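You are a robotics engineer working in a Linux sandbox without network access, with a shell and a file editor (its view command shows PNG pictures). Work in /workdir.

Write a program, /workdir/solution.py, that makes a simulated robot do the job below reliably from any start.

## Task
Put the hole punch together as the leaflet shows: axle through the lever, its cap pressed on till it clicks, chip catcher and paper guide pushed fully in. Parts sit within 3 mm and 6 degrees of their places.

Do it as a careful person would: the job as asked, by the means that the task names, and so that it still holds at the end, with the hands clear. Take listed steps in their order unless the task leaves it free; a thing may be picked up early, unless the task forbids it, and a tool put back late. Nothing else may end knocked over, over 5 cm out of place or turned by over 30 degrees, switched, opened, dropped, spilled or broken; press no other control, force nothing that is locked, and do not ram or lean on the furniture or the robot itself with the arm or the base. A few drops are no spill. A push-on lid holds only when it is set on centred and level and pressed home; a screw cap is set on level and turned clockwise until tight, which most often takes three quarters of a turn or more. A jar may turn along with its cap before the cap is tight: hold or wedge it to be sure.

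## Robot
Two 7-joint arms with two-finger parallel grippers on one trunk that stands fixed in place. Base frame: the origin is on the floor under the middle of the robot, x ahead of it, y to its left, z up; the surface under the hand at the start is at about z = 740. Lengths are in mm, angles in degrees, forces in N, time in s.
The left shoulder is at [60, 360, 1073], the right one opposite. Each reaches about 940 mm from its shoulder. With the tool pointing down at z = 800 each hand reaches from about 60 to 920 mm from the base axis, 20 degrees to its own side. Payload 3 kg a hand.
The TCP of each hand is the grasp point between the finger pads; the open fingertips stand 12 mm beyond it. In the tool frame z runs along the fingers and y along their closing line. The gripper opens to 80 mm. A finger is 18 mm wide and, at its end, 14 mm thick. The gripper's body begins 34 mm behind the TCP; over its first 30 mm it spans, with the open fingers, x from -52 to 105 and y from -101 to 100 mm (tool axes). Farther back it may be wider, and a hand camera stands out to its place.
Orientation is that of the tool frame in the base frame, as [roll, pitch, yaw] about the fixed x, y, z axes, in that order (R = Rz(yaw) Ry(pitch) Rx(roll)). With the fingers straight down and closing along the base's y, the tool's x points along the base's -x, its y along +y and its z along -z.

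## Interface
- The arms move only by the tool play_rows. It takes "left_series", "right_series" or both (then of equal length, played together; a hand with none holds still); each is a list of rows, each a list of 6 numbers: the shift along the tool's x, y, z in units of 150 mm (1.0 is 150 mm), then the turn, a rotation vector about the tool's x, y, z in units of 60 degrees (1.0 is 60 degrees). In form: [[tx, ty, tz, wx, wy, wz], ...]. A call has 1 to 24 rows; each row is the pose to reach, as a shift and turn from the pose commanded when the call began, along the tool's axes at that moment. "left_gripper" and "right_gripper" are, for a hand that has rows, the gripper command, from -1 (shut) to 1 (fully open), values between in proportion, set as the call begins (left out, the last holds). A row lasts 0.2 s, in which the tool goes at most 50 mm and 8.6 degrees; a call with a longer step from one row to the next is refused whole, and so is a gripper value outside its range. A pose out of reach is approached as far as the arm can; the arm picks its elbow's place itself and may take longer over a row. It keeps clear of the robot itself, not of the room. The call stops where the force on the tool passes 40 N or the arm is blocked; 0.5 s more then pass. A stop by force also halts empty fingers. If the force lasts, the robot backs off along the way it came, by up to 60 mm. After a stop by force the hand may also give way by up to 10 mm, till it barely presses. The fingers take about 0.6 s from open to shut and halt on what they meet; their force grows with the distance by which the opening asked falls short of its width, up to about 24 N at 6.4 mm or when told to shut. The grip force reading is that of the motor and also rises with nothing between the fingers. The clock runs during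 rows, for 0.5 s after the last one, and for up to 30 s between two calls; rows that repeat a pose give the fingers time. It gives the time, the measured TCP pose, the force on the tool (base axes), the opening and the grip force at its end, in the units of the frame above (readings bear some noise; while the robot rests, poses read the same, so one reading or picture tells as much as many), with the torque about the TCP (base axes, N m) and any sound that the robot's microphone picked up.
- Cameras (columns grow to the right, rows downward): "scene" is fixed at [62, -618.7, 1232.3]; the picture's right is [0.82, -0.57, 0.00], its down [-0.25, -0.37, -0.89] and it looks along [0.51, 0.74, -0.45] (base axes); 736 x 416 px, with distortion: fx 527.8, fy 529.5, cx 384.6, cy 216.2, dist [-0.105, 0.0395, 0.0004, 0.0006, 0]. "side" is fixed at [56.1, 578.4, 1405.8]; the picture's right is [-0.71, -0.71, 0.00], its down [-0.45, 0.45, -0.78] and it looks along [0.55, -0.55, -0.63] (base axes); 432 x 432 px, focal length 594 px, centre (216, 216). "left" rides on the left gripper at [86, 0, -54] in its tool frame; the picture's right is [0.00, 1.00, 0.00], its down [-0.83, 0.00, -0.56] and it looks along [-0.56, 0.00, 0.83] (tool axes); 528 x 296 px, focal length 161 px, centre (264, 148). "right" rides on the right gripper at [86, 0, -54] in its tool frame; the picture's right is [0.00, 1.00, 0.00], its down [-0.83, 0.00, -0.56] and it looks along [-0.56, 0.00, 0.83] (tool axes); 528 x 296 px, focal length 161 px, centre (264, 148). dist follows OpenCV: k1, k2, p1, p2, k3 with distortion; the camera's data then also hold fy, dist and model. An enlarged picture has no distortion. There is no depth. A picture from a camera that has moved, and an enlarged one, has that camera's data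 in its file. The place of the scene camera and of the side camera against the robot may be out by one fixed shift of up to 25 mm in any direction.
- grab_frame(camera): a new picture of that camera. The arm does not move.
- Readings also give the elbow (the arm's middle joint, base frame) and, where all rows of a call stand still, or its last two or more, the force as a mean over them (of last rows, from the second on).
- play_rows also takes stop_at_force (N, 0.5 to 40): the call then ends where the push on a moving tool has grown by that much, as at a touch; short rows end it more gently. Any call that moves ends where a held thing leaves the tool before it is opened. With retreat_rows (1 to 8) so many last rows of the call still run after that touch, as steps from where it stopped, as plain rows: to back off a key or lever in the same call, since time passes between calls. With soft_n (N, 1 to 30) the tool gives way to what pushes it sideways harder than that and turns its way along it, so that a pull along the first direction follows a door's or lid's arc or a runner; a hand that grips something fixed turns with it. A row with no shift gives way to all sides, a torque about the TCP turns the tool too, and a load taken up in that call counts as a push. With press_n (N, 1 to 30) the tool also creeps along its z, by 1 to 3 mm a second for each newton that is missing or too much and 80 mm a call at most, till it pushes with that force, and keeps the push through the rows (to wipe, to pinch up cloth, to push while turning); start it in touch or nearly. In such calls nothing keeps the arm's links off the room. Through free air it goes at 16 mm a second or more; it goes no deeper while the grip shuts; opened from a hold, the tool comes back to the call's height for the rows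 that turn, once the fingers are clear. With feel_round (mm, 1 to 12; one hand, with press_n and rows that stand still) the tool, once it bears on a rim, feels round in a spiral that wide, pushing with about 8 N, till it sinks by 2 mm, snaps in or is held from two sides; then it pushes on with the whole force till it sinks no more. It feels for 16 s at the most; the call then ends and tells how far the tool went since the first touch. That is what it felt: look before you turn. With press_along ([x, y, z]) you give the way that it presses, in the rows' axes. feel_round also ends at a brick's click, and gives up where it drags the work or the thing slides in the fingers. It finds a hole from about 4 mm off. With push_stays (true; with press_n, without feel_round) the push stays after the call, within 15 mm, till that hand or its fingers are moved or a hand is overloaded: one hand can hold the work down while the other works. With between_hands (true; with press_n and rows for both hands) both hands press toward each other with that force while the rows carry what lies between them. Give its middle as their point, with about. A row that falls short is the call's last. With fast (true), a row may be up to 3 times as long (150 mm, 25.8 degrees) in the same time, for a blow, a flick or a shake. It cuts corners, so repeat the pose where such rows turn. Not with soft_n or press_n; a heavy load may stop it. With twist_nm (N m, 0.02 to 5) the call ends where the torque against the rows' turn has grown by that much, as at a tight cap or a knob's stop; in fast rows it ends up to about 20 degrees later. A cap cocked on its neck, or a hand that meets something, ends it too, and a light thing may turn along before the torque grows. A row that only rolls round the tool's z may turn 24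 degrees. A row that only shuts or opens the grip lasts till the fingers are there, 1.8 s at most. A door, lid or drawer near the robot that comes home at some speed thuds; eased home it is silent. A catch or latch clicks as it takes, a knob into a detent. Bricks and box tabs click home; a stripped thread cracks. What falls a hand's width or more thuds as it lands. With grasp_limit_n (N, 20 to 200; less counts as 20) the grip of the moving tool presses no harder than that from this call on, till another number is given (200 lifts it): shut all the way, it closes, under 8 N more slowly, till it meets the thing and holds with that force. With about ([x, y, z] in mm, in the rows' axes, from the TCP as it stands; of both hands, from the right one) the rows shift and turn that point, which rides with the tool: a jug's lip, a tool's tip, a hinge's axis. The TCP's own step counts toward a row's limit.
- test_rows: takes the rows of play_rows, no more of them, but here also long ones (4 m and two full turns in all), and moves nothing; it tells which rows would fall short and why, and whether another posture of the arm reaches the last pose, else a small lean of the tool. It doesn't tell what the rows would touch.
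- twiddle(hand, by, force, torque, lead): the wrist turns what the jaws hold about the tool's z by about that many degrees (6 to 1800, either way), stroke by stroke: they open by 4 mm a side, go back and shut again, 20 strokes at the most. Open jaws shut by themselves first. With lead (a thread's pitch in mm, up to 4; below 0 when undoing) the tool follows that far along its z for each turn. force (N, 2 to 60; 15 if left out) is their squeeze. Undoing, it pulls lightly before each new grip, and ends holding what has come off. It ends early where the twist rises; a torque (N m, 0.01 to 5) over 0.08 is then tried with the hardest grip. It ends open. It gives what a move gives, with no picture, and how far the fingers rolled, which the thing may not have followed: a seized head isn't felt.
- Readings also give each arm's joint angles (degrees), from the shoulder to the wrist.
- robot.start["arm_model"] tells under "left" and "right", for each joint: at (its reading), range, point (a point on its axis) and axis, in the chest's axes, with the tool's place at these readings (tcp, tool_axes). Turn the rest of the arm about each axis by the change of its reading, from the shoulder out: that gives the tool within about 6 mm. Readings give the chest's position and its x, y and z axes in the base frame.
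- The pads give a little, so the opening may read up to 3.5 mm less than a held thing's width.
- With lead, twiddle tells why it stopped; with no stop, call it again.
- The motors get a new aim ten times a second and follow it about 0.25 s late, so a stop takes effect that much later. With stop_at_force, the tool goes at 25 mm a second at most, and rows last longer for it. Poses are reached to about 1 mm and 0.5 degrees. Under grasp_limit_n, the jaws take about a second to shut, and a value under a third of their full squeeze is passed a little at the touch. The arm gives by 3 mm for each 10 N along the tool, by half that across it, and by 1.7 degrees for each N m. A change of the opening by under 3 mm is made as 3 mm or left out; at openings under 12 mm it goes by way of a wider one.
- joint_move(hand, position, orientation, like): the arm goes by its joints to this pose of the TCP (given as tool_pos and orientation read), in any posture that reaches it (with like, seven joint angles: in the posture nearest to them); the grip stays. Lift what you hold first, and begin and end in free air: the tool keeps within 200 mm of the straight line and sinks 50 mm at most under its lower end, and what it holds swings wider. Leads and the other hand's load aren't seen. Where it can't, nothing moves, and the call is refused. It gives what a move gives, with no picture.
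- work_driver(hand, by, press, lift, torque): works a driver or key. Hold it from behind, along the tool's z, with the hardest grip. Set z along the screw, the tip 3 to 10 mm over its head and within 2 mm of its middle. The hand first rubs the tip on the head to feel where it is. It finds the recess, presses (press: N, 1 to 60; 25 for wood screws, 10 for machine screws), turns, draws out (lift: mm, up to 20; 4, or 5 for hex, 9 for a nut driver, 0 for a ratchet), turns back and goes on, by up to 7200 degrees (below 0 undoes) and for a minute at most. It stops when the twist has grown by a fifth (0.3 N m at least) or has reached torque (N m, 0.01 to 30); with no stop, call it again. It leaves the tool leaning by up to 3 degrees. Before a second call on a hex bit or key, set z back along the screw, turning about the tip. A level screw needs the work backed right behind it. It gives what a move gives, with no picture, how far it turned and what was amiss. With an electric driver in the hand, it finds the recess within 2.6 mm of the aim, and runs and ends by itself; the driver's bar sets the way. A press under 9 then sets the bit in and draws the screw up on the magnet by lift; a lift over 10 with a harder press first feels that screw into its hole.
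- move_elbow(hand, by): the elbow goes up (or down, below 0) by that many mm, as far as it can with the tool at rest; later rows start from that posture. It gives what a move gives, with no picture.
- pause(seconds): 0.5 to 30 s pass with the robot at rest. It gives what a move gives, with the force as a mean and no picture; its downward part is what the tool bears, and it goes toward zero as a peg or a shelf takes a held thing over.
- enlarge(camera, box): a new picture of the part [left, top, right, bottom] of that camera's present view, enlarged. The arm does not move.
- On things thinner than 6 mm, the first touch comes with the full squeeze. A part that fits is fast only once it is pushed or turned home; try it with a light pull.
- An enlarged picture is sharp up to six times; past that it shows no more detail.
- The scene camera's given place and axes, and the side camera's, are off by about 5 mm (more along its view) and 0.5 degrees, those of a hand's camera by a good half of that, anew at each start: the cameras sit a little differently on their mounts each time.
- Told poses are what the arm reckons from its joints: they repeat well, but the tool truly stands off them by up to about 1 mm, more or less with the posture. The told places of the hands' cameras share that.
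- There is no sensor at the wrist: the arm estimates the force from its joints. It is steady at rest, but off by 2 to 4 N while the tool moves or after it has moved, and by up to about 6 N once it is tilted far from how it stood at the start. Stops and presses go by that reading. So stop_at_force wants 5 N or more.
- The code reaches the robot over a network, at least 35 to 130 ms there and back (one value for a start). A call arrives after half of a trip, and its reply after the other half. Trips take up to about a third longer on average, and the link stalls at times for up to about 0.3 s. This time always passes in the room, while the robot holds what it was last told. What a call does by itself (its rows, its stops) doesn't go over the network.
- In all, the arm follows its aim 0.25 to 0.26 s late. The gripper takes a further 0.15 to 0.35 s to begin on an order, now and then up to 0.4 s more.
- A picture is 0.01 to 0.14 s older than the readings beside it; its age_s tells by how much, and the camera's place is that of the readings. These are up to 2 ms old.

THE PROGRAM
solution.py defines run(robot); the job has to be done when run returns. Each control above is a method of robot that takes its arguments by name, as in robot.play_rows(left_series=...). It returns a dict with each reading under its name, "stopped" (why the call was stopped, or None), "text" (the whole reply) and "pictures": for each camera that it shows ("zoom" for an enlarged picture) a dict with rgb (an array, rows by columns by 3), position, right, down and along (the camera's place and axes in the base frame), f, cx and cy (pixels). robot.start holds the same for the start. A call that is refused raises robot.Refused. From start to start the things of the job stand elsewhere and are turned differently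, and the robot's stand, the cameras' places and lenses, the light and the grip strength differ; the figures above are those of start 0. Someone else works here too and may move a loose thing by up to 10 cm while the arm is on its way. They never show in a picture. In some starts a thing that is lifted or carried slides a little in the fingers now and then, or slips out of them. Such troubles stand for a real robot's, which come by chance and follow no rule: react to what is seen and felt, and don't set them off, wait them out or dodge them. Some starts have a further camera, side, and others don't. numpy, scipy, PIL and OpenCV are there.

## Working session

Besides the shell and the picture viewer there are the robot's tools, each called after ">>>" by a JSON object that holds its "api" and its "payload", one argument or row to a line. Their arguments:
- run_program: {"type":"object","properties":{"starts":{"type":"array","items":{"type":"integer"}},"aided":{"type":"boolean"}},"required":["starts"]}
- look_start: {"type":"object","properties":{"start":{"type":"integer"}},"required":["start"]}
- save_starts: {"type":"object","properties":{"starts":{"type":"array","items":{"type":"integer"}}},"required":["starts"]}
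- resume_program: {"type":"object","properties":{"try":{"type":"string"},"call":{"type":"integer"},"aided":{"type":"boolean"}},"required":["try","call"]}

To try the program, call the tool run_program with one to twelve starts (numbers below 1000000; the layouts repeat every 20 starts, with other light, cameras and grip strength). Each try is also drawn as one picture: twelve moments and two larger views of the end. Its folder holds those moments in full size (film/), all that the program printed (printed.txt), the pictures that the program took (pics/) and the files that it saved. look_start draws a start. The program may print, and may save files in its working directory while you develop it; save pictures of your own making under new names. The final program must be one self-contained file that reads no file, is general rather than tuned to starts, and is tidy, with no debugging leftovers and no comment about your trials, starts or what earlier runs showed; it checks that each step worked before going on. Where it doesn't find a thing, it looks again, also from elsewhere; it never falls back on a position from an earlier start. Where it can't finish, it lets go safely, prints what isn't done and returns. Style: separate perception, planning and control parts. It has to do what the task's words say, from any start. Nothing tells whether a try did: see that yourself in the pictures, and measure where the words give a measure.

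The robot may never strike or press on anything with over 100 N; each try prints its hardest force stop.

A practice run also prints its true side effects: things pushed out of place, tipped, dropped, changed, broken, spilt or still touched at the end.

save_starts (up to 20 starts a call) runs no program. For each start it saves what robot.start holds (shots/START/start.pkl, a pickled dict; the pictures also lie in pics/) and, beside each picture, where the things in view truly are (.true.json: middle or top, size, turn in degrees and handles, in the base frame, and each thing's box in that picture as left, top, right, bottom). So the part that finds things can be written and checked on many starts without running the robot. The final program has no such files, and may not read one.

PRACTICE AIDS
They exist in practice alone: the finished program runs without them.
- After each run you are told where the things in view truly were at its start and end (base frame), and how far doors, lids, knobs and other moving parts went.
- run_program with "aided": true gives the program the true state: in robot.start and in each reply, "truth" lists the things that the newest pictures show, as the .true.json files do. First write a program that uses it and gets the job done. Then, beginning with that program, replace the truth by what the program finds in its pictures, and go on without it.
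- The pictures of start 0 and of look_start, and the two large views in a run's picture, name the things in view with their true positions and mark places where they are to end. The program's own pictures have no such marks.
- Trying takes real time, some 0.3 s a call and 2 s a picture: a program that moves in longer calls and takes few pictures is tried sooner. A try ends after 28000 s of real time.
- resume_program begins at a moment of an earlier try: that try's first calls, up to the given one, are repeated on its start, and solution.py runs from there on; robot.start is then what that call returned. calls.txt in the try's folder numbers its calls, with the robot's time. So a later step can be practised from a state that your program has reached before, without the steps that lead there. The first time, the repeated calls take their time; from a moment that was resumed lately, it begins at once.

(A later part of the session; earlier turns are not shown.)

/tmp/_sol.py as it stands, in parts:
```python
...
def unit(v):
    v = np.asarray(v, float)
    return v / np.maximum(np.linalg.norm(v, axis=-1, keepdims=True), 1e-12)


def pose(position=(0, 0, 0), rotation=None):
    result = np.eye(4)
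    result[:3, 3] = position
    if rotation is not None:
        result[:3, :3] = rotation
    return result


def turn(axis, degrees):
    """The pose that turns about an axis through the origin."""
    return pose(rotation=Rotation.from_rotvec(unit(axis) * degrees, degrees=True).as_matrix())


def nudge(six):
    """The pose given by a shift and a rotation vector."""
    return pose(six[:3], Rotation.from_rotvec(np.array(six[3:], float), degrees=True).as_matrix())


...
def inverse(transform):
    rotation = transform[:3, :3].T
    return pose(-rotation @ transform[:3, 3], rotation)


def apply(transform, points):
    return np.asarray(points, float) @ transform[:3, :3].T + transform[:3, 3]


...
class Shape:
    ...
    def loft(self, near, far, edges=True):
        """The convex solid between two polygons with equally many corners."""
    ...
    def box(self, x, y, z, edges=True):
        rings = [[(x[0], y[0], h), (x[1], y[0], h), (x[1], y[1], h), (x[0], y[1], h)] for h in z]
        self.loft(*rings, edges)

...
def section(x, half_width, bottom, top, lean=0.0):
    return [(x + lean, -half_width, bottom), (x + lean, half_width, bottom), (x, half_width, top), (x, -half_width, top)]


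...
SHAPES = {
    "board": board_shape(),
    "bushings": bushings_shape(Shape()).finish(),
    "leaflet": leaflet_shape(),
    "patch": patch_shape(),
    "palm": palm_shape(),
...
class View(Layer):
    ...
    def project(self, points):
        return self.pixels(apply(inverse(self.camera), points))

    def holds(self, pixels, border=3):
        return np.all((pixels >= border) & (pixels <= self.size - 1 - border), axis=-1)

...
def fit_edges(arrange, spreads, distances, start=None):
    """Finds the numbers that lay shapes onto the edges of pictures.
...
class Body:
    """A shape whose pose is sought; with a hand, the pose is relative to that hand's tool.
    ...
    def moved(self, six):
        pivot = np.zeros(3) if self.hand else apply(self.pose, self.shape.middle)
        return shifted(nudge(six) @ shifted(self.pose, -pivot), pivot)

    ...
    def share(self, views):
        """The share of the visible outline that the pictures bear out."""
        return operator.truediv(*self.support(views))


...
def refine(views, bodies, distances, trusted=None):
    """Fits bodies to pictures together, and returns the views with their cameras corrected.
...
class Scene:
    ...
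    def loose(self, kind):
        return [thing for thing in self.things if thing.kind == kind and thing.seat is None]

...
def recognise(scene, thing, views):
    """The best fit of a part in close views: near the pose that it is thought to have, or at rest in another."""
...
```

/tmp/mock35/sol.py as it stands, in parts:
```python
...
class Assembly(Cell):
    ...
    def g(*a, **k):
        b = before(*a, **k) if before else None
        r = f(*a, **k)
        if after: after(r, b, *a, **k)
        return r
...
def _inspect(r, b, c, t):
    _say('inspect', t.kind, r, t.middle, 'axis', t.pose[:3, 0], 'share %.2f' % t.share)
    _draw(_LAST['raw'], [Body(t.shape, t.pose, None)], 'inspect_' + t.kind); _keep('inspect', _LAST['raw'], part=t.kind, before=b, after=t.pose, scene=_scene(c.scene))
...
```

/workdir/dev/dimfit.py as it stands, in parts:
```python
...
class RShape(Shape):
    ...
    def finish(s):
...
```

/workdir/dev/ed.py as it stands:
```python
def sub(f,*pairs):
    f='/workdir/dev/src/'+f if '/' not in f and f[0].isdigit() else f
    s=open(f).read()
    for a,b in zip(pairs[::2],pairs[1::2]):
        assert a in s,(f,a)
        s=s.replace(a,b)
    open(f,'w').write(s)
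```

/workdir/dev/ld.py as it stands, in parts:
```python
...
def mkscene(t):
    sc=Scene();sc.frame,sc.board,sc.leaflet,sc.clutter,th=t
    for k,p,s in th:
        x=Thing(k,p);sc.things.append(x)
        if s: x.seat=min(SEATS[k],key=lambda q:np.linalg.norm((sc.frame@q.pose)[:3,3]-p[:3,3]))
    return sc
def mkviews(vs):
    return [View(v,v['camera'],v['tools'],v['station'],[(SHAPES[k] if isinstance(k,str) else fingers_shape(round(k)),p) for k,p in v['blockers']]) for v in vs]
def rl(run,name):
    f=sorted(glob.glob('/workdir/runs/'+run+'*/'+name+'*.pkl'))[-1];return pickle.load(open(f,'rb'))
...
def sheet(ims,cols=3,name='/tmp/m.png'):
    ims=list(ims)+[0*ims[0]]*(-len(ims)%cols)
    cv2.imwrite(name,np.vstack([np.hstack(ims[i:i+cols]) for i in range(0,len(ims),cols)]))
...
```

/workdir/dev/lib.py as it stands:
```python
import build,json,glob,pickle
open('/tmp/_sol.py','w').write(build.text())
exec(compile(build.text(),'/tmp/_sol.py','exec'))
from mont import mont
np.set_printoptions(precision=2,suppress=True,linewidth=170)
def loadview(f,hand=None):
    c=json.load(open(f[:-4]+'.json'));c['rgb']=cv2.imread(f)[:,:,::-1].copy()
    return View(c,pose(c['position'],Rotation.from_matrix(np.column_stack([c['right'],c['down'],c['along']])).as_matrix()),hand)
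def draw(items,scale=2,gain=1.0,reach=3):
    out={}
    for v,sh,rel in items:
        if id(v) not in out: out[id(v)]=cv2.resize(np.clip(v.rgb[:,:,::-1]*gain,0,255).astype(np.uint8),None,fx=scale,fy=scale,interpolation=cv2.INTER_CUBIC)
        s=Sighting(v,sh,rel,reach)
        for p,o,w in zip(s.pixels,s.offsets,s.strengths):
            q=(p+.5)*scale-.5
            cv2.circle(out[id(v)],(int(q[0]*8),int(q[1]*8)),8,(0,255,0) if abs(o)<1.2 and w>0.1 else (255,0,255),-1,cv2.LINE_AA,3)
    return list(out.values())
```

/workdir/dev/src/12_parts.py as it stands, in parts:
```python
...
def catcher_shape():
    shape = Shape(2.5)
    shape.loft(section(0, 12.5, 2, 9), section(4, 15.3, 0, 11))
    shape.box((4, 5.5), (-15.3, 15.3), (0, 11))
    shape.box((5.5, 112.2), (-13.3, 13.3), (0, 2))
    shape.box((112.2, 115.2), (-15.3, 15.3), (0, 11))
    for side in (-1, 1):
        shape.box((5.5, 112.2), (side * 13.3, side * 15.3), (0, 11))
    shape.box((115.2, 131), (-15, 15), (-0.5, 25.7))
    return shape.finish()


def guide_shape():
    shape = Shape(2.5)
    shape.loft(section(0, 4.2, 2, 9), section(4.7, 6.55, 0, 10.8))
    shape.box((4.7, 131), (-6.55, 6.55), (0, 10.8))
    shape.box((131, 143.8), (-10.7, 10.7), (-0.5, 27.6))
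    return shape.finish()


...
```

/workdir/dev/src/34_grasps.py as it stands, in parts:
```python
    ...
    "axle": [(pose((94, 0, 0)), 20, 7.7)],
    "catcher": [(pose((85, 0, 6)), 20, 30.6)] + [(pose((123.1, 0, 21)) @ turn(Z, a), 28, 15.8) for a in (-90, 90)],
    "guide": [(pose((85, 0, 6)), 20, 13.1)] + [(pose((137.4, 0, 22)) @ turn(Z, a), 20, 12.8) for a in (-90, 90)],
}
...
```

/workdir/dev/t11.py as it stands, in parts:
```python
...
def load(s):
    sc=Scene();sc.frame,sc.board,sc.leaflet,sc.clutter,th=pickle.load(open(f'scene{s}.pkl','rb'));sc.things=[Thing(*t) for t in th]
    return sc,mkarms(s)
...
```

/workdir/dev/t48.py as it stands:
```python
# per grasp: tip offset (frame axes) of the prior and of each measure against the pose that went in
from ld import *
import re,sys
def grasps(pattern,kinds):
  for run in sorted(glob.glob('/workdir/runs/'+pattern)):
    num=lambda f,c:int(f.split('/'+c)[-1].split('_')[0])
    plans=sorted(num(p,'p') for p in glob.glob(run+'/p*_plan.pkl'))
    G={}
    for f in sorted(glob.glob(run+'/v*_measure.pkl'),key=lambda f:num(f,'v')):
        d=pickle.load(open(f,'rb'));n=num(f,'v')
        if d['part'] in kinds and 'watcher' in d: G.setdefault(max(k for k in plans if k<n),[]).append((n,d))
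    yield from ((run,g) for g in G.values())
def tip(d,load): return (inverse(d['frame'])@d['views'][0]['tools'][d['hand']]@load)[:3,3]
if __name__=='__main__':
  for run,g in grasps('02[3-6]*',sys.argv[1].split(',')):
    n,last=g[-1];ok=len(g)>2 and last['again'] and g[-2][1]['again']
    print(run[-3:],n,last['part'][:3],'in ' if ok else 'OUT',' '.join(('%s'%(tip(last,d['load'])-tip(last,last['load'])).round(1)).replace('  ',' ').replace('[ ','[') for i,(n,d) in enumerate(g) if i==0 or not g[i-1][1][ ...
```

View /tmp/m.png

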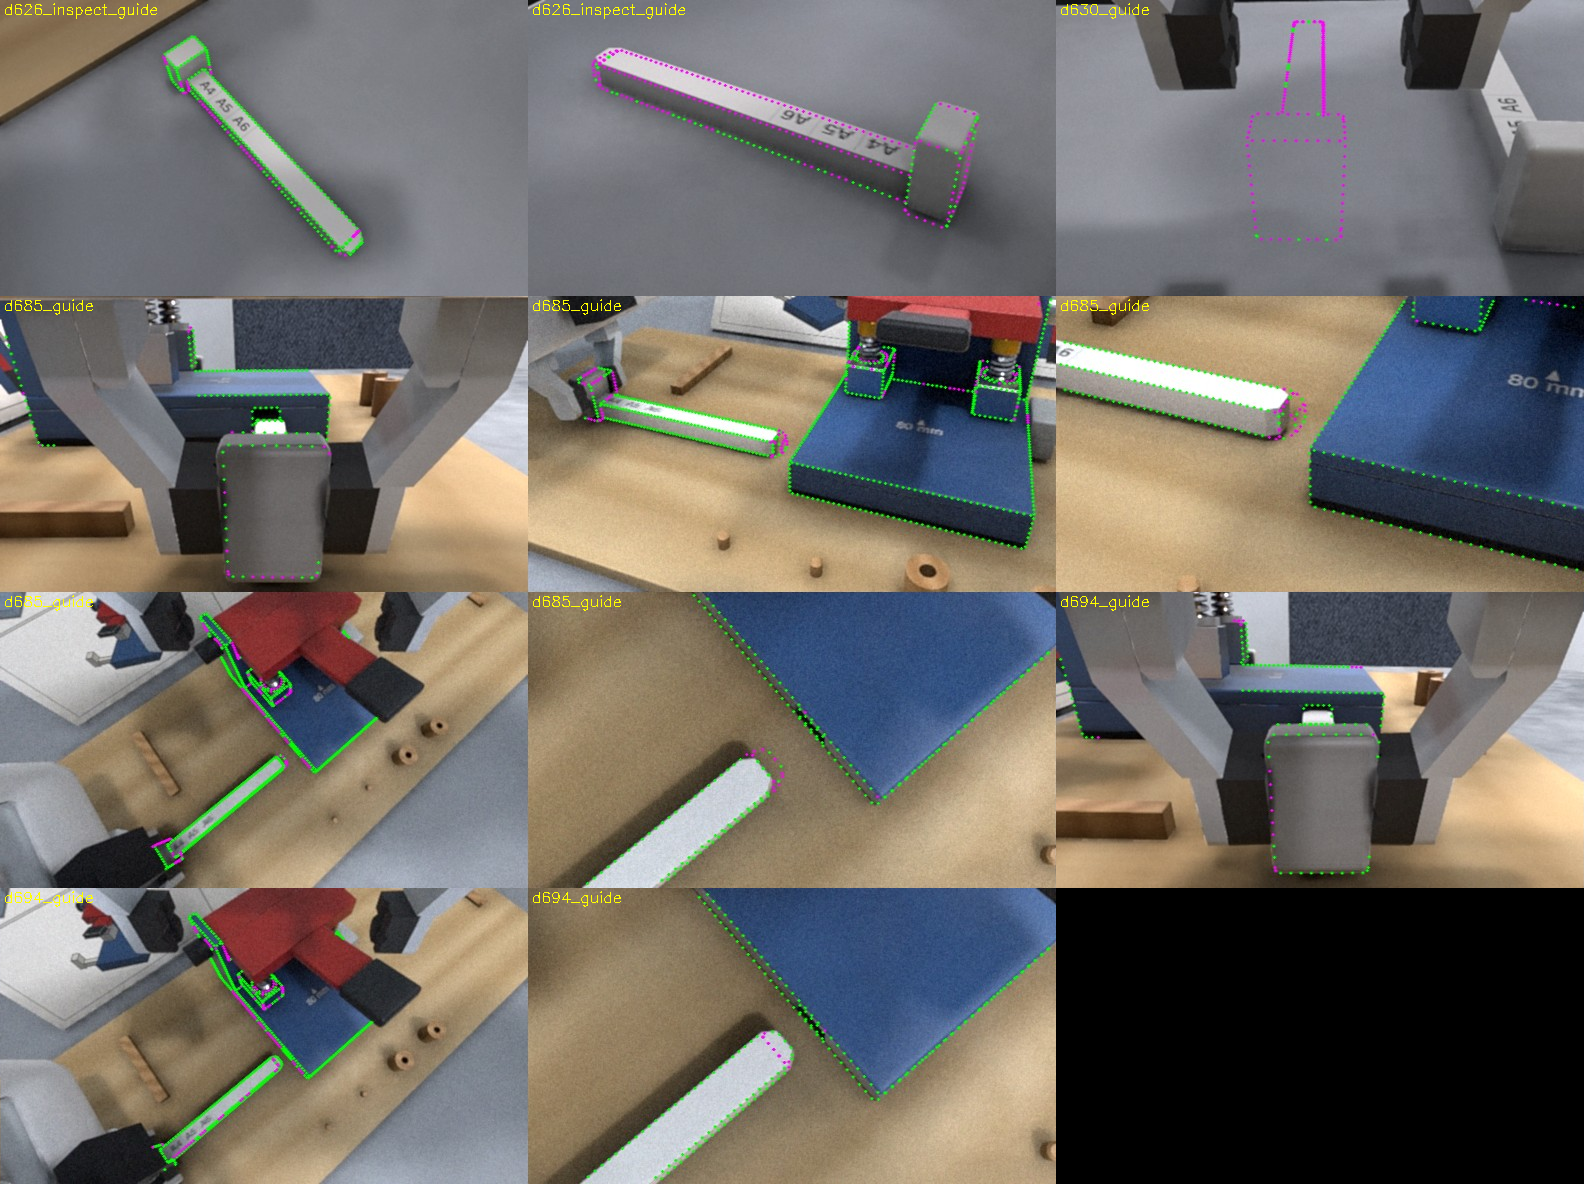

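```bash
cd /workdir/dev; export OMP_NUM_THREADS=1 OPENBLAS_NUM_THREADS=1; cat > t62.py <<'E'
from ld import *
ims=[]
for kind in ('guide','catcher'):
    got=[]
    for f in sorted(glob.glob('/workdir/runs/035_start*/v*_measure.pkl')):
        d=pickle.load(open(f,'rb'))
        if d['part']!=kind or d['again']: continue
        for v in mkviews(d['views'])[1:]:
            P=v.tools[d['hand']]@d['load'];tip=apply(P,(3,0,5));sc=v.focal/np.linalg.norm(tip-v.camera[:3,3]);px=v.project(tip)
            r=int(sc*(16 if kind=='guide' else 24))
            if sc>3.5 and v.holds(px,r*0.8):
                e=unit(apply(inverse(P),v.camera[:3,3]));c=cv2.getRectSubPix(v.rgb,(2*r,2*r),tuple(map(float,px)))
                got.append((e[2],cv2.resize(np.clip(c[::-1,::-1,::-1]*130/c.mean(),0,255).astype(np.uint8),(300,300),interpolation=cv2.INTER_CUBIC)))
    got.sort(key=lambda g:g[0]);ims+=[got[i][1] for i in np.linspace(0,len(got)-1,5).astype(int)]
sheet(ims,5)
E
python3 t62.py; cat src/10_shapes.py
```

```text
# ======================================================================================================================
# Shapes
# ======================================================================================================================

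class Shape:
    """A union of convex solids, with points sampled on its edges (for vision) and on its skin (for clearance)."""

    FACETS = 12

    def __init__(self, spacing=2.5, shiny=False, detail=4.0, trust=1.0):
        """The real thing's edges are like the shape's down to `detail` pixels a mm, and count in fits with `trust`."""
        self.spacing, self.shiny, self.detail, self.trust = spacing, shiny, detail, trust
        self.solids, self.rings, self.samples, self.creases, self.stripes = [], [], [], [], []

    def count(self, length, spacing=None):
        return max(2, int(length / (spacing or self.spacing) + 0.637))

    def line(self, a, b, radii=(0, 0)):
        """A straight edge; with radii, one side of the outline of a round body about that line."""
        a, b = np.array(a, float), np.array(b, float)
        n = self.count(np.linalg.norm(b - a))
        t = (np.arange(n)[:, None] + 0.5) / n
        self.samples.append(np.hstack([a + t * (b - a), np.tile(unit(b - a), (n, 1)),
                                       radii[0] + t * (radii[1] - radii[0])]))

    def outline(self, corners):
        for a, b in zip(corners, np.roll(corners, 1, axis=0)):
            self.line(a, b)

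    def circle(self, centre, axis, radius):
        u, v = across(axis)
        n = max(16, self.count(2 * np.pi * radius))
        t = np.arange(n)[:, None] * 2 * np.pi / n
        self.samples.append(np.hstack([centre + radius * (np.cos(t) * u + np.sin(t) * v),
                                       np.cos(t) * v - np.sin(t) * u, np.zeros((n, 1))]))

    def stripe(self, centre, axis, radius):
        """A circle that stands for a texture of edges, whose exact places are not known."""
        self.circle(centre, axis, radius)
        self.stripes.append(self.samples.pop())

    def loft(self, near, far, edges=True):
        """The convex solid between two polygons with equally many corners."""
        near, far = np.array(near, float), np.array(far, float)
        near_next, far_next = np.roll(near, 1, axis=0), np.roll(far, 1, axis=0)
        normals = np.vstack([np.cross(far_next - near, far - near_next),
                             np.cross(near[1] - near[0], near[2] - near[1]), np.cross(far[1] - far[0], far[2] - far[1])])
        anchors = np.vstack([near, near[0], far[0]])
        middle = (near.mean(axis=0) + far.mean(axis=0)) / 2
        normals = unit(normals) * np.sign(np.sum(normals * (anchors - middle), axis=1))[:, None]
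        planes = np.column_stack([normals, -np.sum(normals * anchors, axis=1)])
        self.solids.append(planes[np.arange(self.FACETS + 2) % len(planes)])
        self.rings.append((near, far))
        if edges:
            first = len(self.samples)
            self.outline(near)
            self.outline(far)
            for a, b in zip(near, far):
                self.line(a, b)
            self.creases += self.samples[first:]
            del self.samples[first:]

    def box(self, x, y, z, edges=True):
        rings = [[(x[0], y[0], h), (x[1], y[0], h), (x[1], y[1], h), (x[0], y[1], h)] for h in z]
        self.loft(*rings, edges)

    def round(self, a, b, radius, end_radius=None, rims=(True, True), edges=True):
        """A cylinder or cone from a to b."""
        a, b = np.array(a, float), np.array(b, float)
        radii = np.array([radius, end_radius or radius])
        u, v = across(b - a)
        t = np.arange(self.FACETS)[:, None] * 2 * np.pi / self.FACETS
        ring = np.cos(t) * u + np.sin(t) * v
        self.loft(a + radii[0] * ring, b + radii[1] * ring, edges=False)
        if edges:
            self.line(a, b, radii)
            self.line(a, b, -radii)
            for centre, r, wanted in zip((a, b), radii, rims):
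                if wanted:
                    self.circle(centre, b - a, r)

    def finish(self):
        """Packs the shape into arrays; edges where two solids join flush are left out."""
        self.planes = np.array(self.solids).reshape(-1, self.FACETS + 2, 4)
        samples = [np.zeros((0, 7))] + self.samples
        if self.creases:
            creases = np.vstack(self.creases)
            u = unit(np.cross(creases[:, 3:6], (0.31, 0.17, 0.93)))
            v = np.cross(creases[:, 3:6], u)
            turns = np.arange(24) * np.pi / 12
            inside = sum(self.distance(creases[:, :3] + 0.4 * (np.cos(t) * u + np.sin(t) * v)) < 1e-3 for t in turns)
            samples.append(creases[(inside != 12) & (inside < 24)])
        self.sharp = sum(map(len, samples))
        samples = np.vstack(samples + self.stripes)
        self.points, self.tangents, self.radii = samples[:, :3], samples[:, 3:6], samples[:, 6]
        if self.rings:
            self.corners = np.vstack([np.vstack(ring) for ring in self.rings])
            self.middle = (self.corners.min(axis=0) + self.corners.max(axis=0)) / 2
            self.extent = np.linalg.norm(self.corners - self.middle, axis=1).max()
        return self

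    def distance(self, points):
        """A lower bound of each point's distance from the shape, below zero inside it."""
        return (self.planes[..., :3] @ points.T + self.planes[..., 3:]).max(axis=1).min(axis=0)

    def heights(self, points, inset):
        """The height of the upright solids that each point lies over by more than the inset."""
        tops = np.array([max(near[:, 2].max(), far[:, 2].max()) for near, far in self.rings])
        walls = np.abs(self.planes[..., 2:3]) < 0.1
        over = np.where(walls, self.planes[..., :2] @ points[:, :2].T + self.planes[..., 3:], -np.inf).max(axis=1) < -inset
        return np.where(over, tops[:, None], -np.inf).max(axis=0)

    def hides(self, points, eye):
        """Whether the shape lies between each point and the eye."""
        if not len(self.planes):
            return np.zeros(len(points), bool)
        start = self.planes[..., :3] @ points.T + self.planes[..., 3:] + 0.25
        rate = self.planes[..., :3] @ (eye - points).T
        crossing = -start / np.where(np.abs(rate) < 1e-9, 1e-9, rate)
        enter = np.where(rate <= -1e-9, crossing, 0).max(axis=1)
        leave = np.where(rate > -1e-9, crossing, 1).min(axis=1)
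        return (np.maximum(enter, 0) < np.minimum(leave, 1)).any(axis=0)

    def edge_points(self, eye, chosen=slice(None)):
        """The edge samples as they appear from the eye: those on round bodies move out to the outline."""
        points, tangents, radii = self.points[chosen], self.tangents[chosen], self.radii[chosen, None]
        offset = eye - points
        offset -= tangents * np.sum(offset * tangents, axis=1, keepdims=True)
        cosine = np.minimum(np.abs(radii) / np.maximum(np.linalg.norm(offset, axis=1, keepdims=True), 1e-6), 1)
        toward = unit(offset)
        return points + np.abs(radii) * cosine * toward + radii * np.sqrt(1 - cosine ** 2) * np.cross(tangents, toward)

    @functools.cache
    def skin(self, spacing=4.0):
        """Points spread over the surface, without the ends of round bodies."""
        patches = []
        for near, far in self.rings:
            patches += [(near[i - 1], near[i], far[i - 1], far[i]) for i in range(len(near))]
            if len(near) == 4:
                patches += [ring[[0, 1, 3, 2]] for ring in (near, far)]
        points = []
        for a, b, c, d in patches:
            s = np.linspace(0, 1, self.count(max(np.linalg.norm(b - a), np.linalg.norm(d - c)), spacing) + 1)
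            t = np.linspace(0, 1, self.count(max(np.linalg.norm(c - a), np.linalg.norm(d - b)), spacing) + 1)
            s, t = (m.reshape(-1, 1) for m in np.meshgrid(s, t))
            points.append((1 - t) * (a + s * (b - a)) + t * (c + s * (d - c)))
        points = np.vstack([self.corners] + points)
        return points[np.unique(np.round(points / (0.7 * spacing)), axis=0, return_index=True)[1]]
Traceback (most recent call last):
  File "/workdir/dev/t62.py", line 14, in <module>
    got.sort(key=lambda g:g[0]);ims+=[got[i][1] for i in np.linspace(0,len(got)-1,5).astype(int)]
                                      ~~~^^^
IndexError: list index out of range
```

View /tmp/m.png

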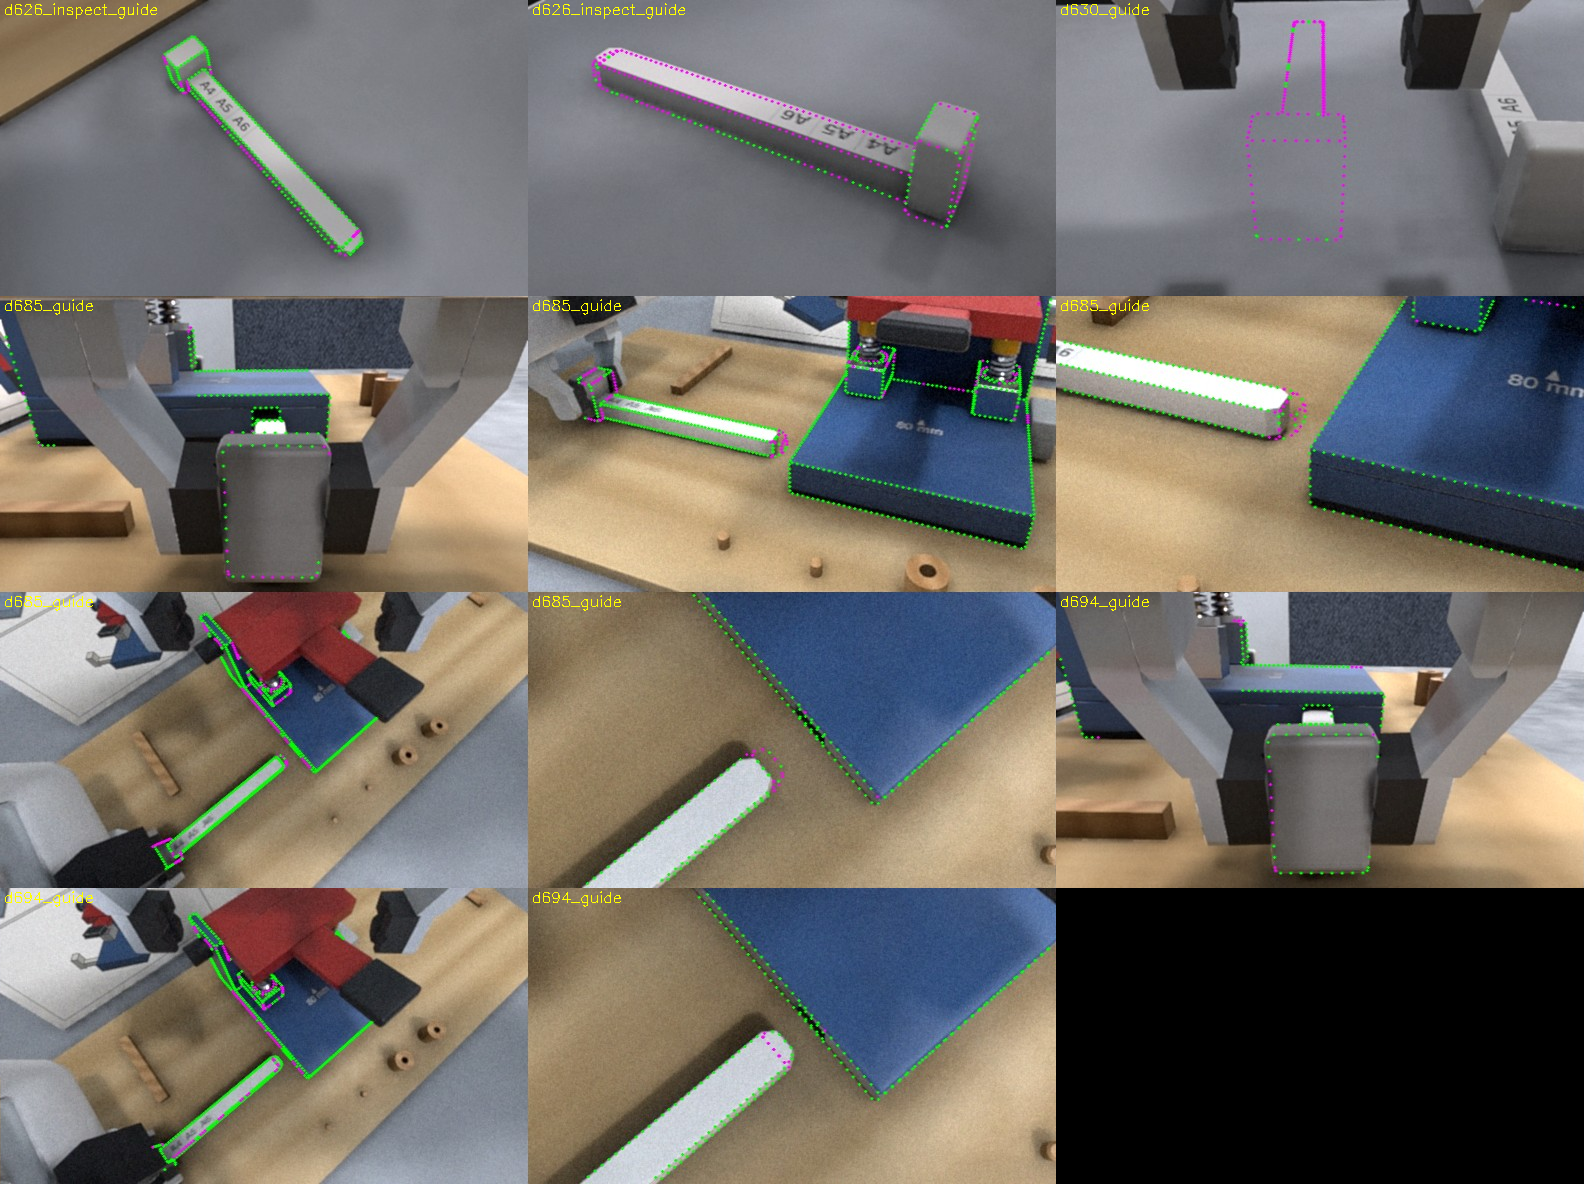

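```bash
cd /workdir/dev; export OMP_NUM_THREADS=1 OPENBLAS_NUM_THREADS=1; sed -i 's/sc>3.5/sc>2.3/' t62.py; python3 t62.py && echo ok
```

```text
ok
```

View /tmp/m.png

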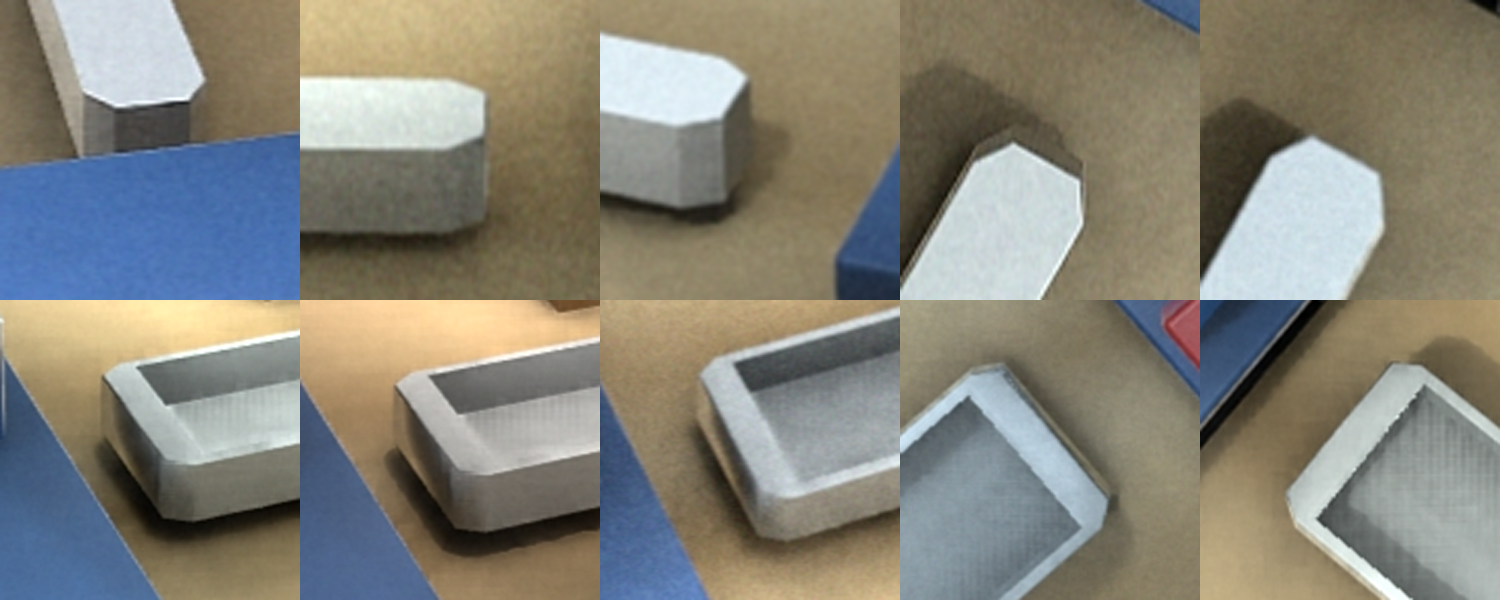

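```bash
cd /workdir/dev; cat dimfit.py | head -40; ls t4*.py t5*.py | tr '\n' ' '; grep -l "headed_rod_shape" t*.py
```

```text
from lib import *
class RShape(Shape):
    rec=None;replay=None
    def count(s,length,spacing=None):
        if RShape.replay is not None: return next(RShape.replay)
        n=Shape.count(s,length,spacing)
        if RShape.rec is not None: RShape.rec.append(n)
        return n
    def finish(s):
        s.planes=np.array(s.solids).reshape(-1,s.FACETS+2,4)
        sam=[np.zeros((0,7))]+s.samples
        if s.creases:
            c=np.vstack(s.creases)
            if RShape.replay is not None: keep=next(RShape.replay)
            else:
                u=unit(np.cross(c[:,3:6],(.31,.17,.93)));v=np.cross(c[:,3:6],u)
                ins=sum(s.distance(c[:,:3]+.4*(np.cos(t)*u+np.sin(t)*v))<1e-3 for t in np.arange(24)*np.pi/12)
                keep=(ins!=12)&(ins<24)
                if RShape.rec is not None:RShape.rec.append(keep)
            sam.append(c[keep])
        sam=np.vstack(sam);s.points,s.tangents,s.radii=sam[:,:3],sam[:,3:6],sam[:,6];s.sharp=len(sam);return s
def dimfit(builder,D,free,place,spreads,reaches,start=None,sig=2.0):
    """place(x)->list of (view, relative)"""
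    RShape.rec=[];RShape.replay=None;builder(D);rec=RShape.rec;RShape.rec=None
    n=len(spreads);cache={}
    def shape(y):
        k=y.tobytes()
        if k not in cache:
            d=dict(D);d.update({a:D[a]+b for a,b in zip(free,y)})
            RShape.replay=iter(rec);cache[k]=builder(d);RShape.replay=None
        return cache[k]
    def arr(x):
        sh=shape(x[n:]);return [(v,sh,rel) for v,rel in place(x[:n])]
    st=None if start is None else np.r_[start,np.zeros(len(free))]
    x,C=fit_edges(arr,list(spreads)+[sig]*len(free),reaches,st)
    out=dict(D);out.update({a:D[a]+b for a,b in zip(free,x[n:])})
    print(' '.join(f'{a}={out[a]:.2f}({np.sqrt(C[n+i,n+i]):.2f})' for i,a in enumerate(free)))
    return out,x[:n],arr(x)
t4.py t40.py t41.py t42.py t43.py t44.py t45.py t46.py t47.py t48.py t5.py t50.py t51.py t52.py t53.py t54.py t55.py t56.py t57.py 
```

```bash
cd /workdir/dev; export OMP_NUM_THREADS=1 OPENBLAS_NUM_THREADS=1; cat > t63.py <<'E'
from ld import *
from dimfit import RShape
import sys
def guide(d):
    s=RShape(2.5)
    s.loft(section(d['x0'],d['w0'],0,d['h']),section(d['x1'],d['w'],0,d['h']))
    s.box((d['x1'],131),(-d['w'],d['w']),(0,d['h']))
    s.box((131,d['x3']),(-d['kw'],d['kw']),(d['kb'],d['kt']))
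    return s.finish()
def catcher(d):
    s=RShape(2.5);w=d['w'];i=d['wi'];h=d['h']
    s.loft(section(d['x0'],d['w0'],0,h),section(d['x1'],w,0,h))
    s.box((d['x1'],d['xa']),(-w,w),(0,h));s.box((d['xa'],d['xb']),(-i,i),(0,d['fl']));s.box((d['xb'],115.2),(-w,w),(0,h))
    for k in(-1,1): s.box((d['xa'],d['xb']),(k*i,k*w),(0,h))
    s.box((115.2,d['x3']),(-d['kw'],d['kw']),(d['kb'],d['kt']))
    return s.finish()
kind=sys.argv[1];B={'guide':guide,'catcher':catcher}[kind]
D={'guide':dict(x0=0,w0=4.2,x1=4,w=6.55,h=10.8,x3=143.8,kw=10.7,kb=-.5,kt=27.6),'catcher':dict(x0=0,w0=12.5,x1=3,w=15.3,wi=13.3,h=11,xa=5.5,xb=112.2,fl=2,x3=131,kw=15,kb=-.5,kt=25.7)}[kind]
free=list(D);res=[]
for f in sorted(glob.glob('/workdir/runs/03[25]_start*/v*_inspect.pkl')):
    d=pickle.load(open(f,'rb'))
    if d['part']!=kind or d['after'][2,2]<.9: continue
    vs=mkviews(d['views']);P=d['after']
    for v in vs: v.blockers=[b for b in v.blockers if b[0] is not SHAPES[kind]]
    b=Body(SHAPES[kind],P,(2,2,2,1,1,1));vs=refine(vs,[b],(2,1.5,1),vs[0].station)
    if b.share(vs)<.3: continue
    RShape.rec=[];RShape.replay=None;B(D);rec=RShape.rec;RShape.rec=None;cache={}
    def shape(y):
        k=y.tobytes()
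        if k not in cache:
            RShape.replay=iter(rec);cache[k]=B({a:D[a]+e for a,e in zip(free,y)});RShape.replay=None
        return cache[k]
    def arr(x): return [(v,shape(x[12:]),(nudge(x[6:12]) if i else np.eye(4))@inverse(v.camera)@b.moved(x[:6])) for i,v in enumerate(vs)]
    x=fit_edges(arr,[1,1,.3,.5,.5,.5,.5,.5,.5,.1,.1,.1]+[1.0]*len(free),(2,1.5,1,.7));res.append(x[12:])
res=np.array(res);print(kind,len(res),' '.join('%s=%.2f(%.2f)'%(a,D[a]+m,s) for a,m,s in zip(free,np.median(res,0),res.std(0))))
E
(python3 t63.py guide & python3 t63.py catcher; wait)
```

```text
guide 24 x0=0.28(0.25) w0=3.96(0.13) x1=4.19(0.38) w=6.49(0.04) h=10.48(0.11) x3=144.37(0.33) kw=10.57(0.11) kb=-0.11(0.45) kt=27.34(0.18)
catcher 20 x0=0.03(0.30) w0=12.57(0.16) x1=3.52(0.44) w=15.45(0.08) wi=13.33(0.11) h=10.67(0.31) xa=5.78(0.40) xb=112.07(0.21) fl=1.87(0.38) x3=130.59(0.17) kw=15.14(0.18) kb=-0.52(0.51) kt=25.58(0.36)
```

```bash
cd /workdir/dev; export OMP_NUM_THREADS=1 OPENBLAS_NUM_THREADS=1; python3 - <<'E'
from ed import sub
sub('12_parts.py','''    shape.loft(section(0, 12.5, 2, 9), section(4, 15.3, 0, 11))
    shape.box((4, 5.5), (-15.3, 15.3), (0, 11))
''','''    shape.loft(section(0, 12.5, 0, 11), section(3.6, 15.3, 0, 11))
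    shape.box((3.6, 5.5), (-15.3, 15.3), (0, 11))
''','shape.box((115.2, 131), (-15, 15), (-0.5, 25.7))','shape.box((115.2, 130.7), (-15, 15), (-0.5, 25.7))',
'''    shape.loft(section(0, 4.2, 2, 9), section(4.7, 6.55, 0, 10.8))
    shape.box((4.7, 131), (-6.55, 6.55), (0, 10.8))
    shape.box((131, 143.8), (-10.7, 10.7), (-0.5, 27.6))
''','''    shape.loft(section(0.2, 4, 0, 10.7), section(4.2, 6.5, 0, 10.7))
    shape.box((4.2, 131), (-6.5, 6.5), (0, 10.7))
    shape.box((131, 144.2), (-10.7, 10.7), (-0.5, 27.5))
''')
sub('34_grasps.py','(pose((123.1, 0, 21)) @ turn(Z, a), 28, 15.8)','(pose((123, 0, 21)) @ turn(Z, a), 28, 15.5)','(pose((137.4, 0, 22)) @ turn(Z, a), 20, 12.8)','(pose((137.6, 0, 22)) @ turn(Z, a), 20, 13.2)')
E
grep -l "\.measure(" t*.py; cat $(grep -l "\.measure(" t*.py | tail -1)
```

```text
t30.py
t39.py
t52.py
# replay first measures with the snapped prior; tip against the pose that went in
from t48 import *
import types,time
def replay(d,n,prior):
    kind=d['part'];c=Assembly.__new__(Assembly);load=Body(SHAPES[kind],prior,IN_HAND,d['hand']);c.sightings=[]
    vs=mkviews(d['views']);sc=mkscene(d['scene']);c.scene=sc;c.frame=Body(SHAPES['frame'],d['frame'],None)
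    for v in vs:
        v.blockers=[(s,p) for s,p in v.blockers if not any(s is q and np.allclose(p,r) for q,r in sc.solids())]+sc.solids()
        if v.station==d['trusted']: v.station=d['trusted']
    arm=types.SimpleNamespace(load=load,station=d['trusted'])
    c.carried=(Thing(kind,np.eye(4)),types.SimpleNamespace(contact=np.array([apply(inverse(d['load']),np.zeros(3))])))
    c.last_sight=mkviews([d['last']])[0];c.watcher=None
    slid=load.has_slid(c.last_sight,vs[0])
    try: c.measure(arm,vs,False)
    except Setback as e: print('SETBACK',e)
    return c,load,slid
if __name__=='__main__':
  for run,g in grasps(sys.argv[2] if len(sys.argv)>2 else '02[3-6]*',sys.argv[1].split(',')):
    n,last=g[-1];n0,d=g[0];kind=d['part'];sc=mkscene(d['scene'])
    tool=d['last']['tools'][d['hand']];pr=inverse(tool)@sc.snap(kind,tool@d['load'])
    c,load,slid=replay(d,n0,pr);ref=tip(last,last['load'])
    ok=len(g)>2 and last['again'] and g[-2][1]['again']
    print(run[-3:],n0,kind[:3],'in ' if ok else 'OUT','slid' if slid else '    ','prior',(tip(last,pr)-ref).round(1),'was',(tip(last,g[min(1,len(g)-1)][1]['load'])-ref).round(1),'now',(tip(last,load.pose)-ref).round(1),'d',as_six(load.pose@inverse(pr)).round(1),'%.2f'%load.share(c.sightings),flush=True)
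```

```bash
cd /workdir/dev; export OMP_NUM_THREADS=1 OPENBLAS_NUM_THREADS=1; (python3 t52.py guide '035*' > /tmp/g.txt 2>&1 & python3 t52.py catcher '035*' > /tmp/c.txt 2>&1; wait); cat /tmp/g.txt /tmp/c.txt | sed 's/  */ /g; s/\[ /[/g'
```

```text
183 830 gui OUT prior [-1. -1.9 0.2] was [0. 0. 0.] now [-0. 0.1 -0.2] d [1.4 -0. -1.5 -0.5 0.6 -0.2] 0.41
186 609 gui OUT prior [-0.1 1.2 1. ] was [0. 0. 0.] now [-0.1 4. 0.8] d [2.7 -0. -1.2 0.3 0.6 -0. ] 0.37
192 564 gui OUT prior [-0.6 4.7 2. ] was [0. 0. 0.] now [0.1 4. 0.5] d [-0.8 0. 0. -0.3 0.6 -0.2] 0.30
193 724 gui OUT prior [-0.3 -0.2 0. ] was [0. 0. 0.] now [-0.1 -0.5 0.5] d [0.3 0. 0. 0.1 0.1 -0.1] 0.41
194 597 gui OUT prior [0. -1.2 0.6] was [0. 0. 0.] now [-0.3 0.2 0.5] d [1. -0.9 -1.2 -1.9 0.4 0.5] 0.39
196 542 gui OUT prior [-1.2 -0.2 0. ] was [0. 0. 0.] now [0.1 -0. -0.5] d [-0. -0. -0.1 0.6 -0.3 -0.2] 0.39
197 587 gui OUT prior [0.4 1.3 0.3] was [0. 0. 0.] now [0.1 3.5 0.4] d [2.1 0.1 -0.3 -0.3 0.1 0.2] 0.38
198 685 gui OUT prior [-0. -0.9 -0.4] was [-0.2 -5.1 -0.7] now [-0.2 -0.2 -0.4] d [0.1 -0.1 -1.4 0.1 0.6 0. ] 0.35
199 551 gui OUT prior [0.7 -1.7 -2.3] was [0. 0. 0.] now [0.2 -0.3 -0.6] d [0.9 -0. -2.1 -0.3 0.1 0.3] 0.44
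183 686 cat OUT prior [-0.2 1.3 -0.9] was [0. 0. 0.] now [0.2 0.6 0.1] d [0.8 -0. -0.1 0.1 -0.4 0.2] 0.39
186 529 cat OUT prior [-0.6 1.8 0.4] was [0. 0. 0.] now [0.3 2.4 0.6] d [-0.8 0.1 -1.9 0.6 0.8 0.4] 0.40
192 481 cat OUT prior [-0.3 -0.3 -0.8] was [0. 0. 0.] now [0. -0.1 0. ] d [0.3 0. -0.2 -0.8 0.2 -0.4] 0.40
193 638 cat OUT prior [-0.4 0.2 0. ] was [0. 0. 0.] now [0.1 -0.3 -0.6] d [0.3 0. -0.6 1.3 0.6 0.1] 0.41
194 486 cat OUT prior [0.1 0.2 0.1] was [0. 0. 0.] now [-0.1 -0.3 -0.6] d [-0.3 -0. -0.2 0.4 -0.3 0.2] 0.38
195 655 cat OUT prior [0.5 1.6 2.7] was [0. 0. 0.] now [0. -0.1 0. ] d [-2.4 0. 1.1 1. -0.2 0.5] 0.37
196 456 cat OUT prior [0.5 1.6 2.3] was [0. 0. 0.] now [-0. 0.1 -0. ] d [1.1 -0. -0.5 -0.3 1.3 -0.2] 0.38
197 504 cat OUT prior [1.3 0.8 0.4] was [0. 0. 0.] now [0.5 1.4 0.4] d [-0.7 0.1 -0.5 0. 0.2 -0.4] 0.38
198 538 cat OUT prior [1.4 -0.1 -0.6] was [0. 0. 0.] now [0.1 0.1 0. ] d [0.2 -0.1 -0.2 1.2 0.1 0.2] 0.40
199 467 cat OUT prior [-0.7 2.3 1.8] was [0. 0. 0.] now [0.1 0.8 -0.2] d [1.2 0.1 -0.4 0.8 1.1 0.3] 0.40
```

```bash
cd /workdir/dev; export OMP_NUM_THREADS=1 OPENBLAS_NUM_THREADS=1; python3 t61.py | grep "guide\|catcher" | grep "^19[5-9]" | cut -c1-130; python3 - <<'E'
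from ld import *
for n in ('v762','v800'):
    d=rl('035_start195',n);vs=mkviews(d['views']);sc=mkscene(d['scene']);th=sc.loose('guide')[0];th.pose=d['before']
    for v in vs: v.blockers=[b for b in v.blockers if b[0] is not SHAPES['guide']]
    f=recognise(sc,th,vs);print(f.middle,f.pose[:3,0],f.pose[:3,2],f.share, apply(d['after'],SHAPES['guide'].middle),d['after'][:3,2])
E
```

```text
195 635 catcher fix [ 1.5 -0.7  0. ] 0.47 free [ 1.6 -0.7 -0.2] 0.47 diff in tool [-0.2 -0.   0.2] dload [-2.5  0.   1.3]
195 721 guide fix [-0.4 -1.5 -0. ] 0.44 free [-0.4 -1.5 -0.4] 0.46 diff in tool [-0.3  0.   0.3] dload [0. 0. 0.]
195 762 guide fix [ 1.  -2.2  0. ] 0.44 free [ 0.9 -2.1  0.1] 0.45 diff in tool [ 0.1  0.  -0.1] dload [0. 0. 0.]
195 1003 guide fix [ 1.  -1.8  0. ] 0.41 free [ 0.8 -1.4  0.2] 0.41 diff in tool [ 0.2  0.  -0.3] dload [0. 0. 0.]
196 436 catcher fix [0.7 0.2 0. ] 0.26 free [0.2 0.3 0.9] 0.26 diff in tool [ 0.5  0.1 -0.9] dload [ 1.2 -0.  -0.4]
196 520 guide fix [ 1.2 -0.3  0. ] 0.47 free [ 1.2 -0.2  0.2] 0.47 diff in tool [ 0.1  0.  -0.1] dload [ 0.5  0.  -0.9]
197 484 catcher fix [ 0.  -1.2  0. ] 0.19 free [-0.6 -1.4  1.1] 0.22 diff in tool [ 0.6 -0.  -1.1] dload [ 0.8 -0.1  0.1]
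197 569 guide fix [-1.3 -1.   0. ] 0.43 free [-1.7 -0.7  0.7] 0.44 diff in tool [ 0.4  0.  -0.7] dload [-1.3  0.1  0.3]
198 520 catcher fix [-1.4 -1.   0. ] 0.40 free [-1.4 -1.   0.2] 0.41 diff in tool [ 0.1 -0.  -0.1] dload [-0.3 -0.   0.3]
198 603 guide fix [0.7 0.8 0. ] 0.40 free [-1.   0.5  1.2] 0.50 diff in tool [ 1.7  0.  -1.2] dload [0. 0. 0.]
198 626 guide fix [-5.  -4.6 -0. ] 0.00 free [-5.  -4.7 -0.1] 0.00 diff in tool [0.  0.  0.1] dload [-4.2 -0.4  0.9]
198 661 guide fix [-2.4  1.3  0. ] 0.56 free [-2.4  1.3  0. ] 0.56 diff in tool [ 0.   0.  -0.1] dload [-4.2 -0.4  0.9]
199 446 catcher fix [-0.3 -0.7  0. ] 0.30 free [-0.8 -0.4  0.8] 0.31 diff in tool [ 0.5  0.1 -0.8] dload [ 2.1  0.1 -0.3]
199 531 guide fix [-3.6  1.6  0. ] 0.49 free [-3.1  1.4  0.6] 0.50 diff in tool [ 0.3  0.  -0.7] dload [ 1.2 -0.  -2.2]
[479.65 320.04 755.85] [0.92 0.38 0.06] [-0.38  0.92 -0.01] 0.4429990885556036 [479.64 319.77 755.4 ] [-0.38  0.92 -0.01]
[480.31 319.58 755.35] [0.92 0.38 0.06] [-0.38  0.92 -0.01] 0.4435611443980921 [480.14 319.72 756.23] [-0.38  0.93 -0.02]
```

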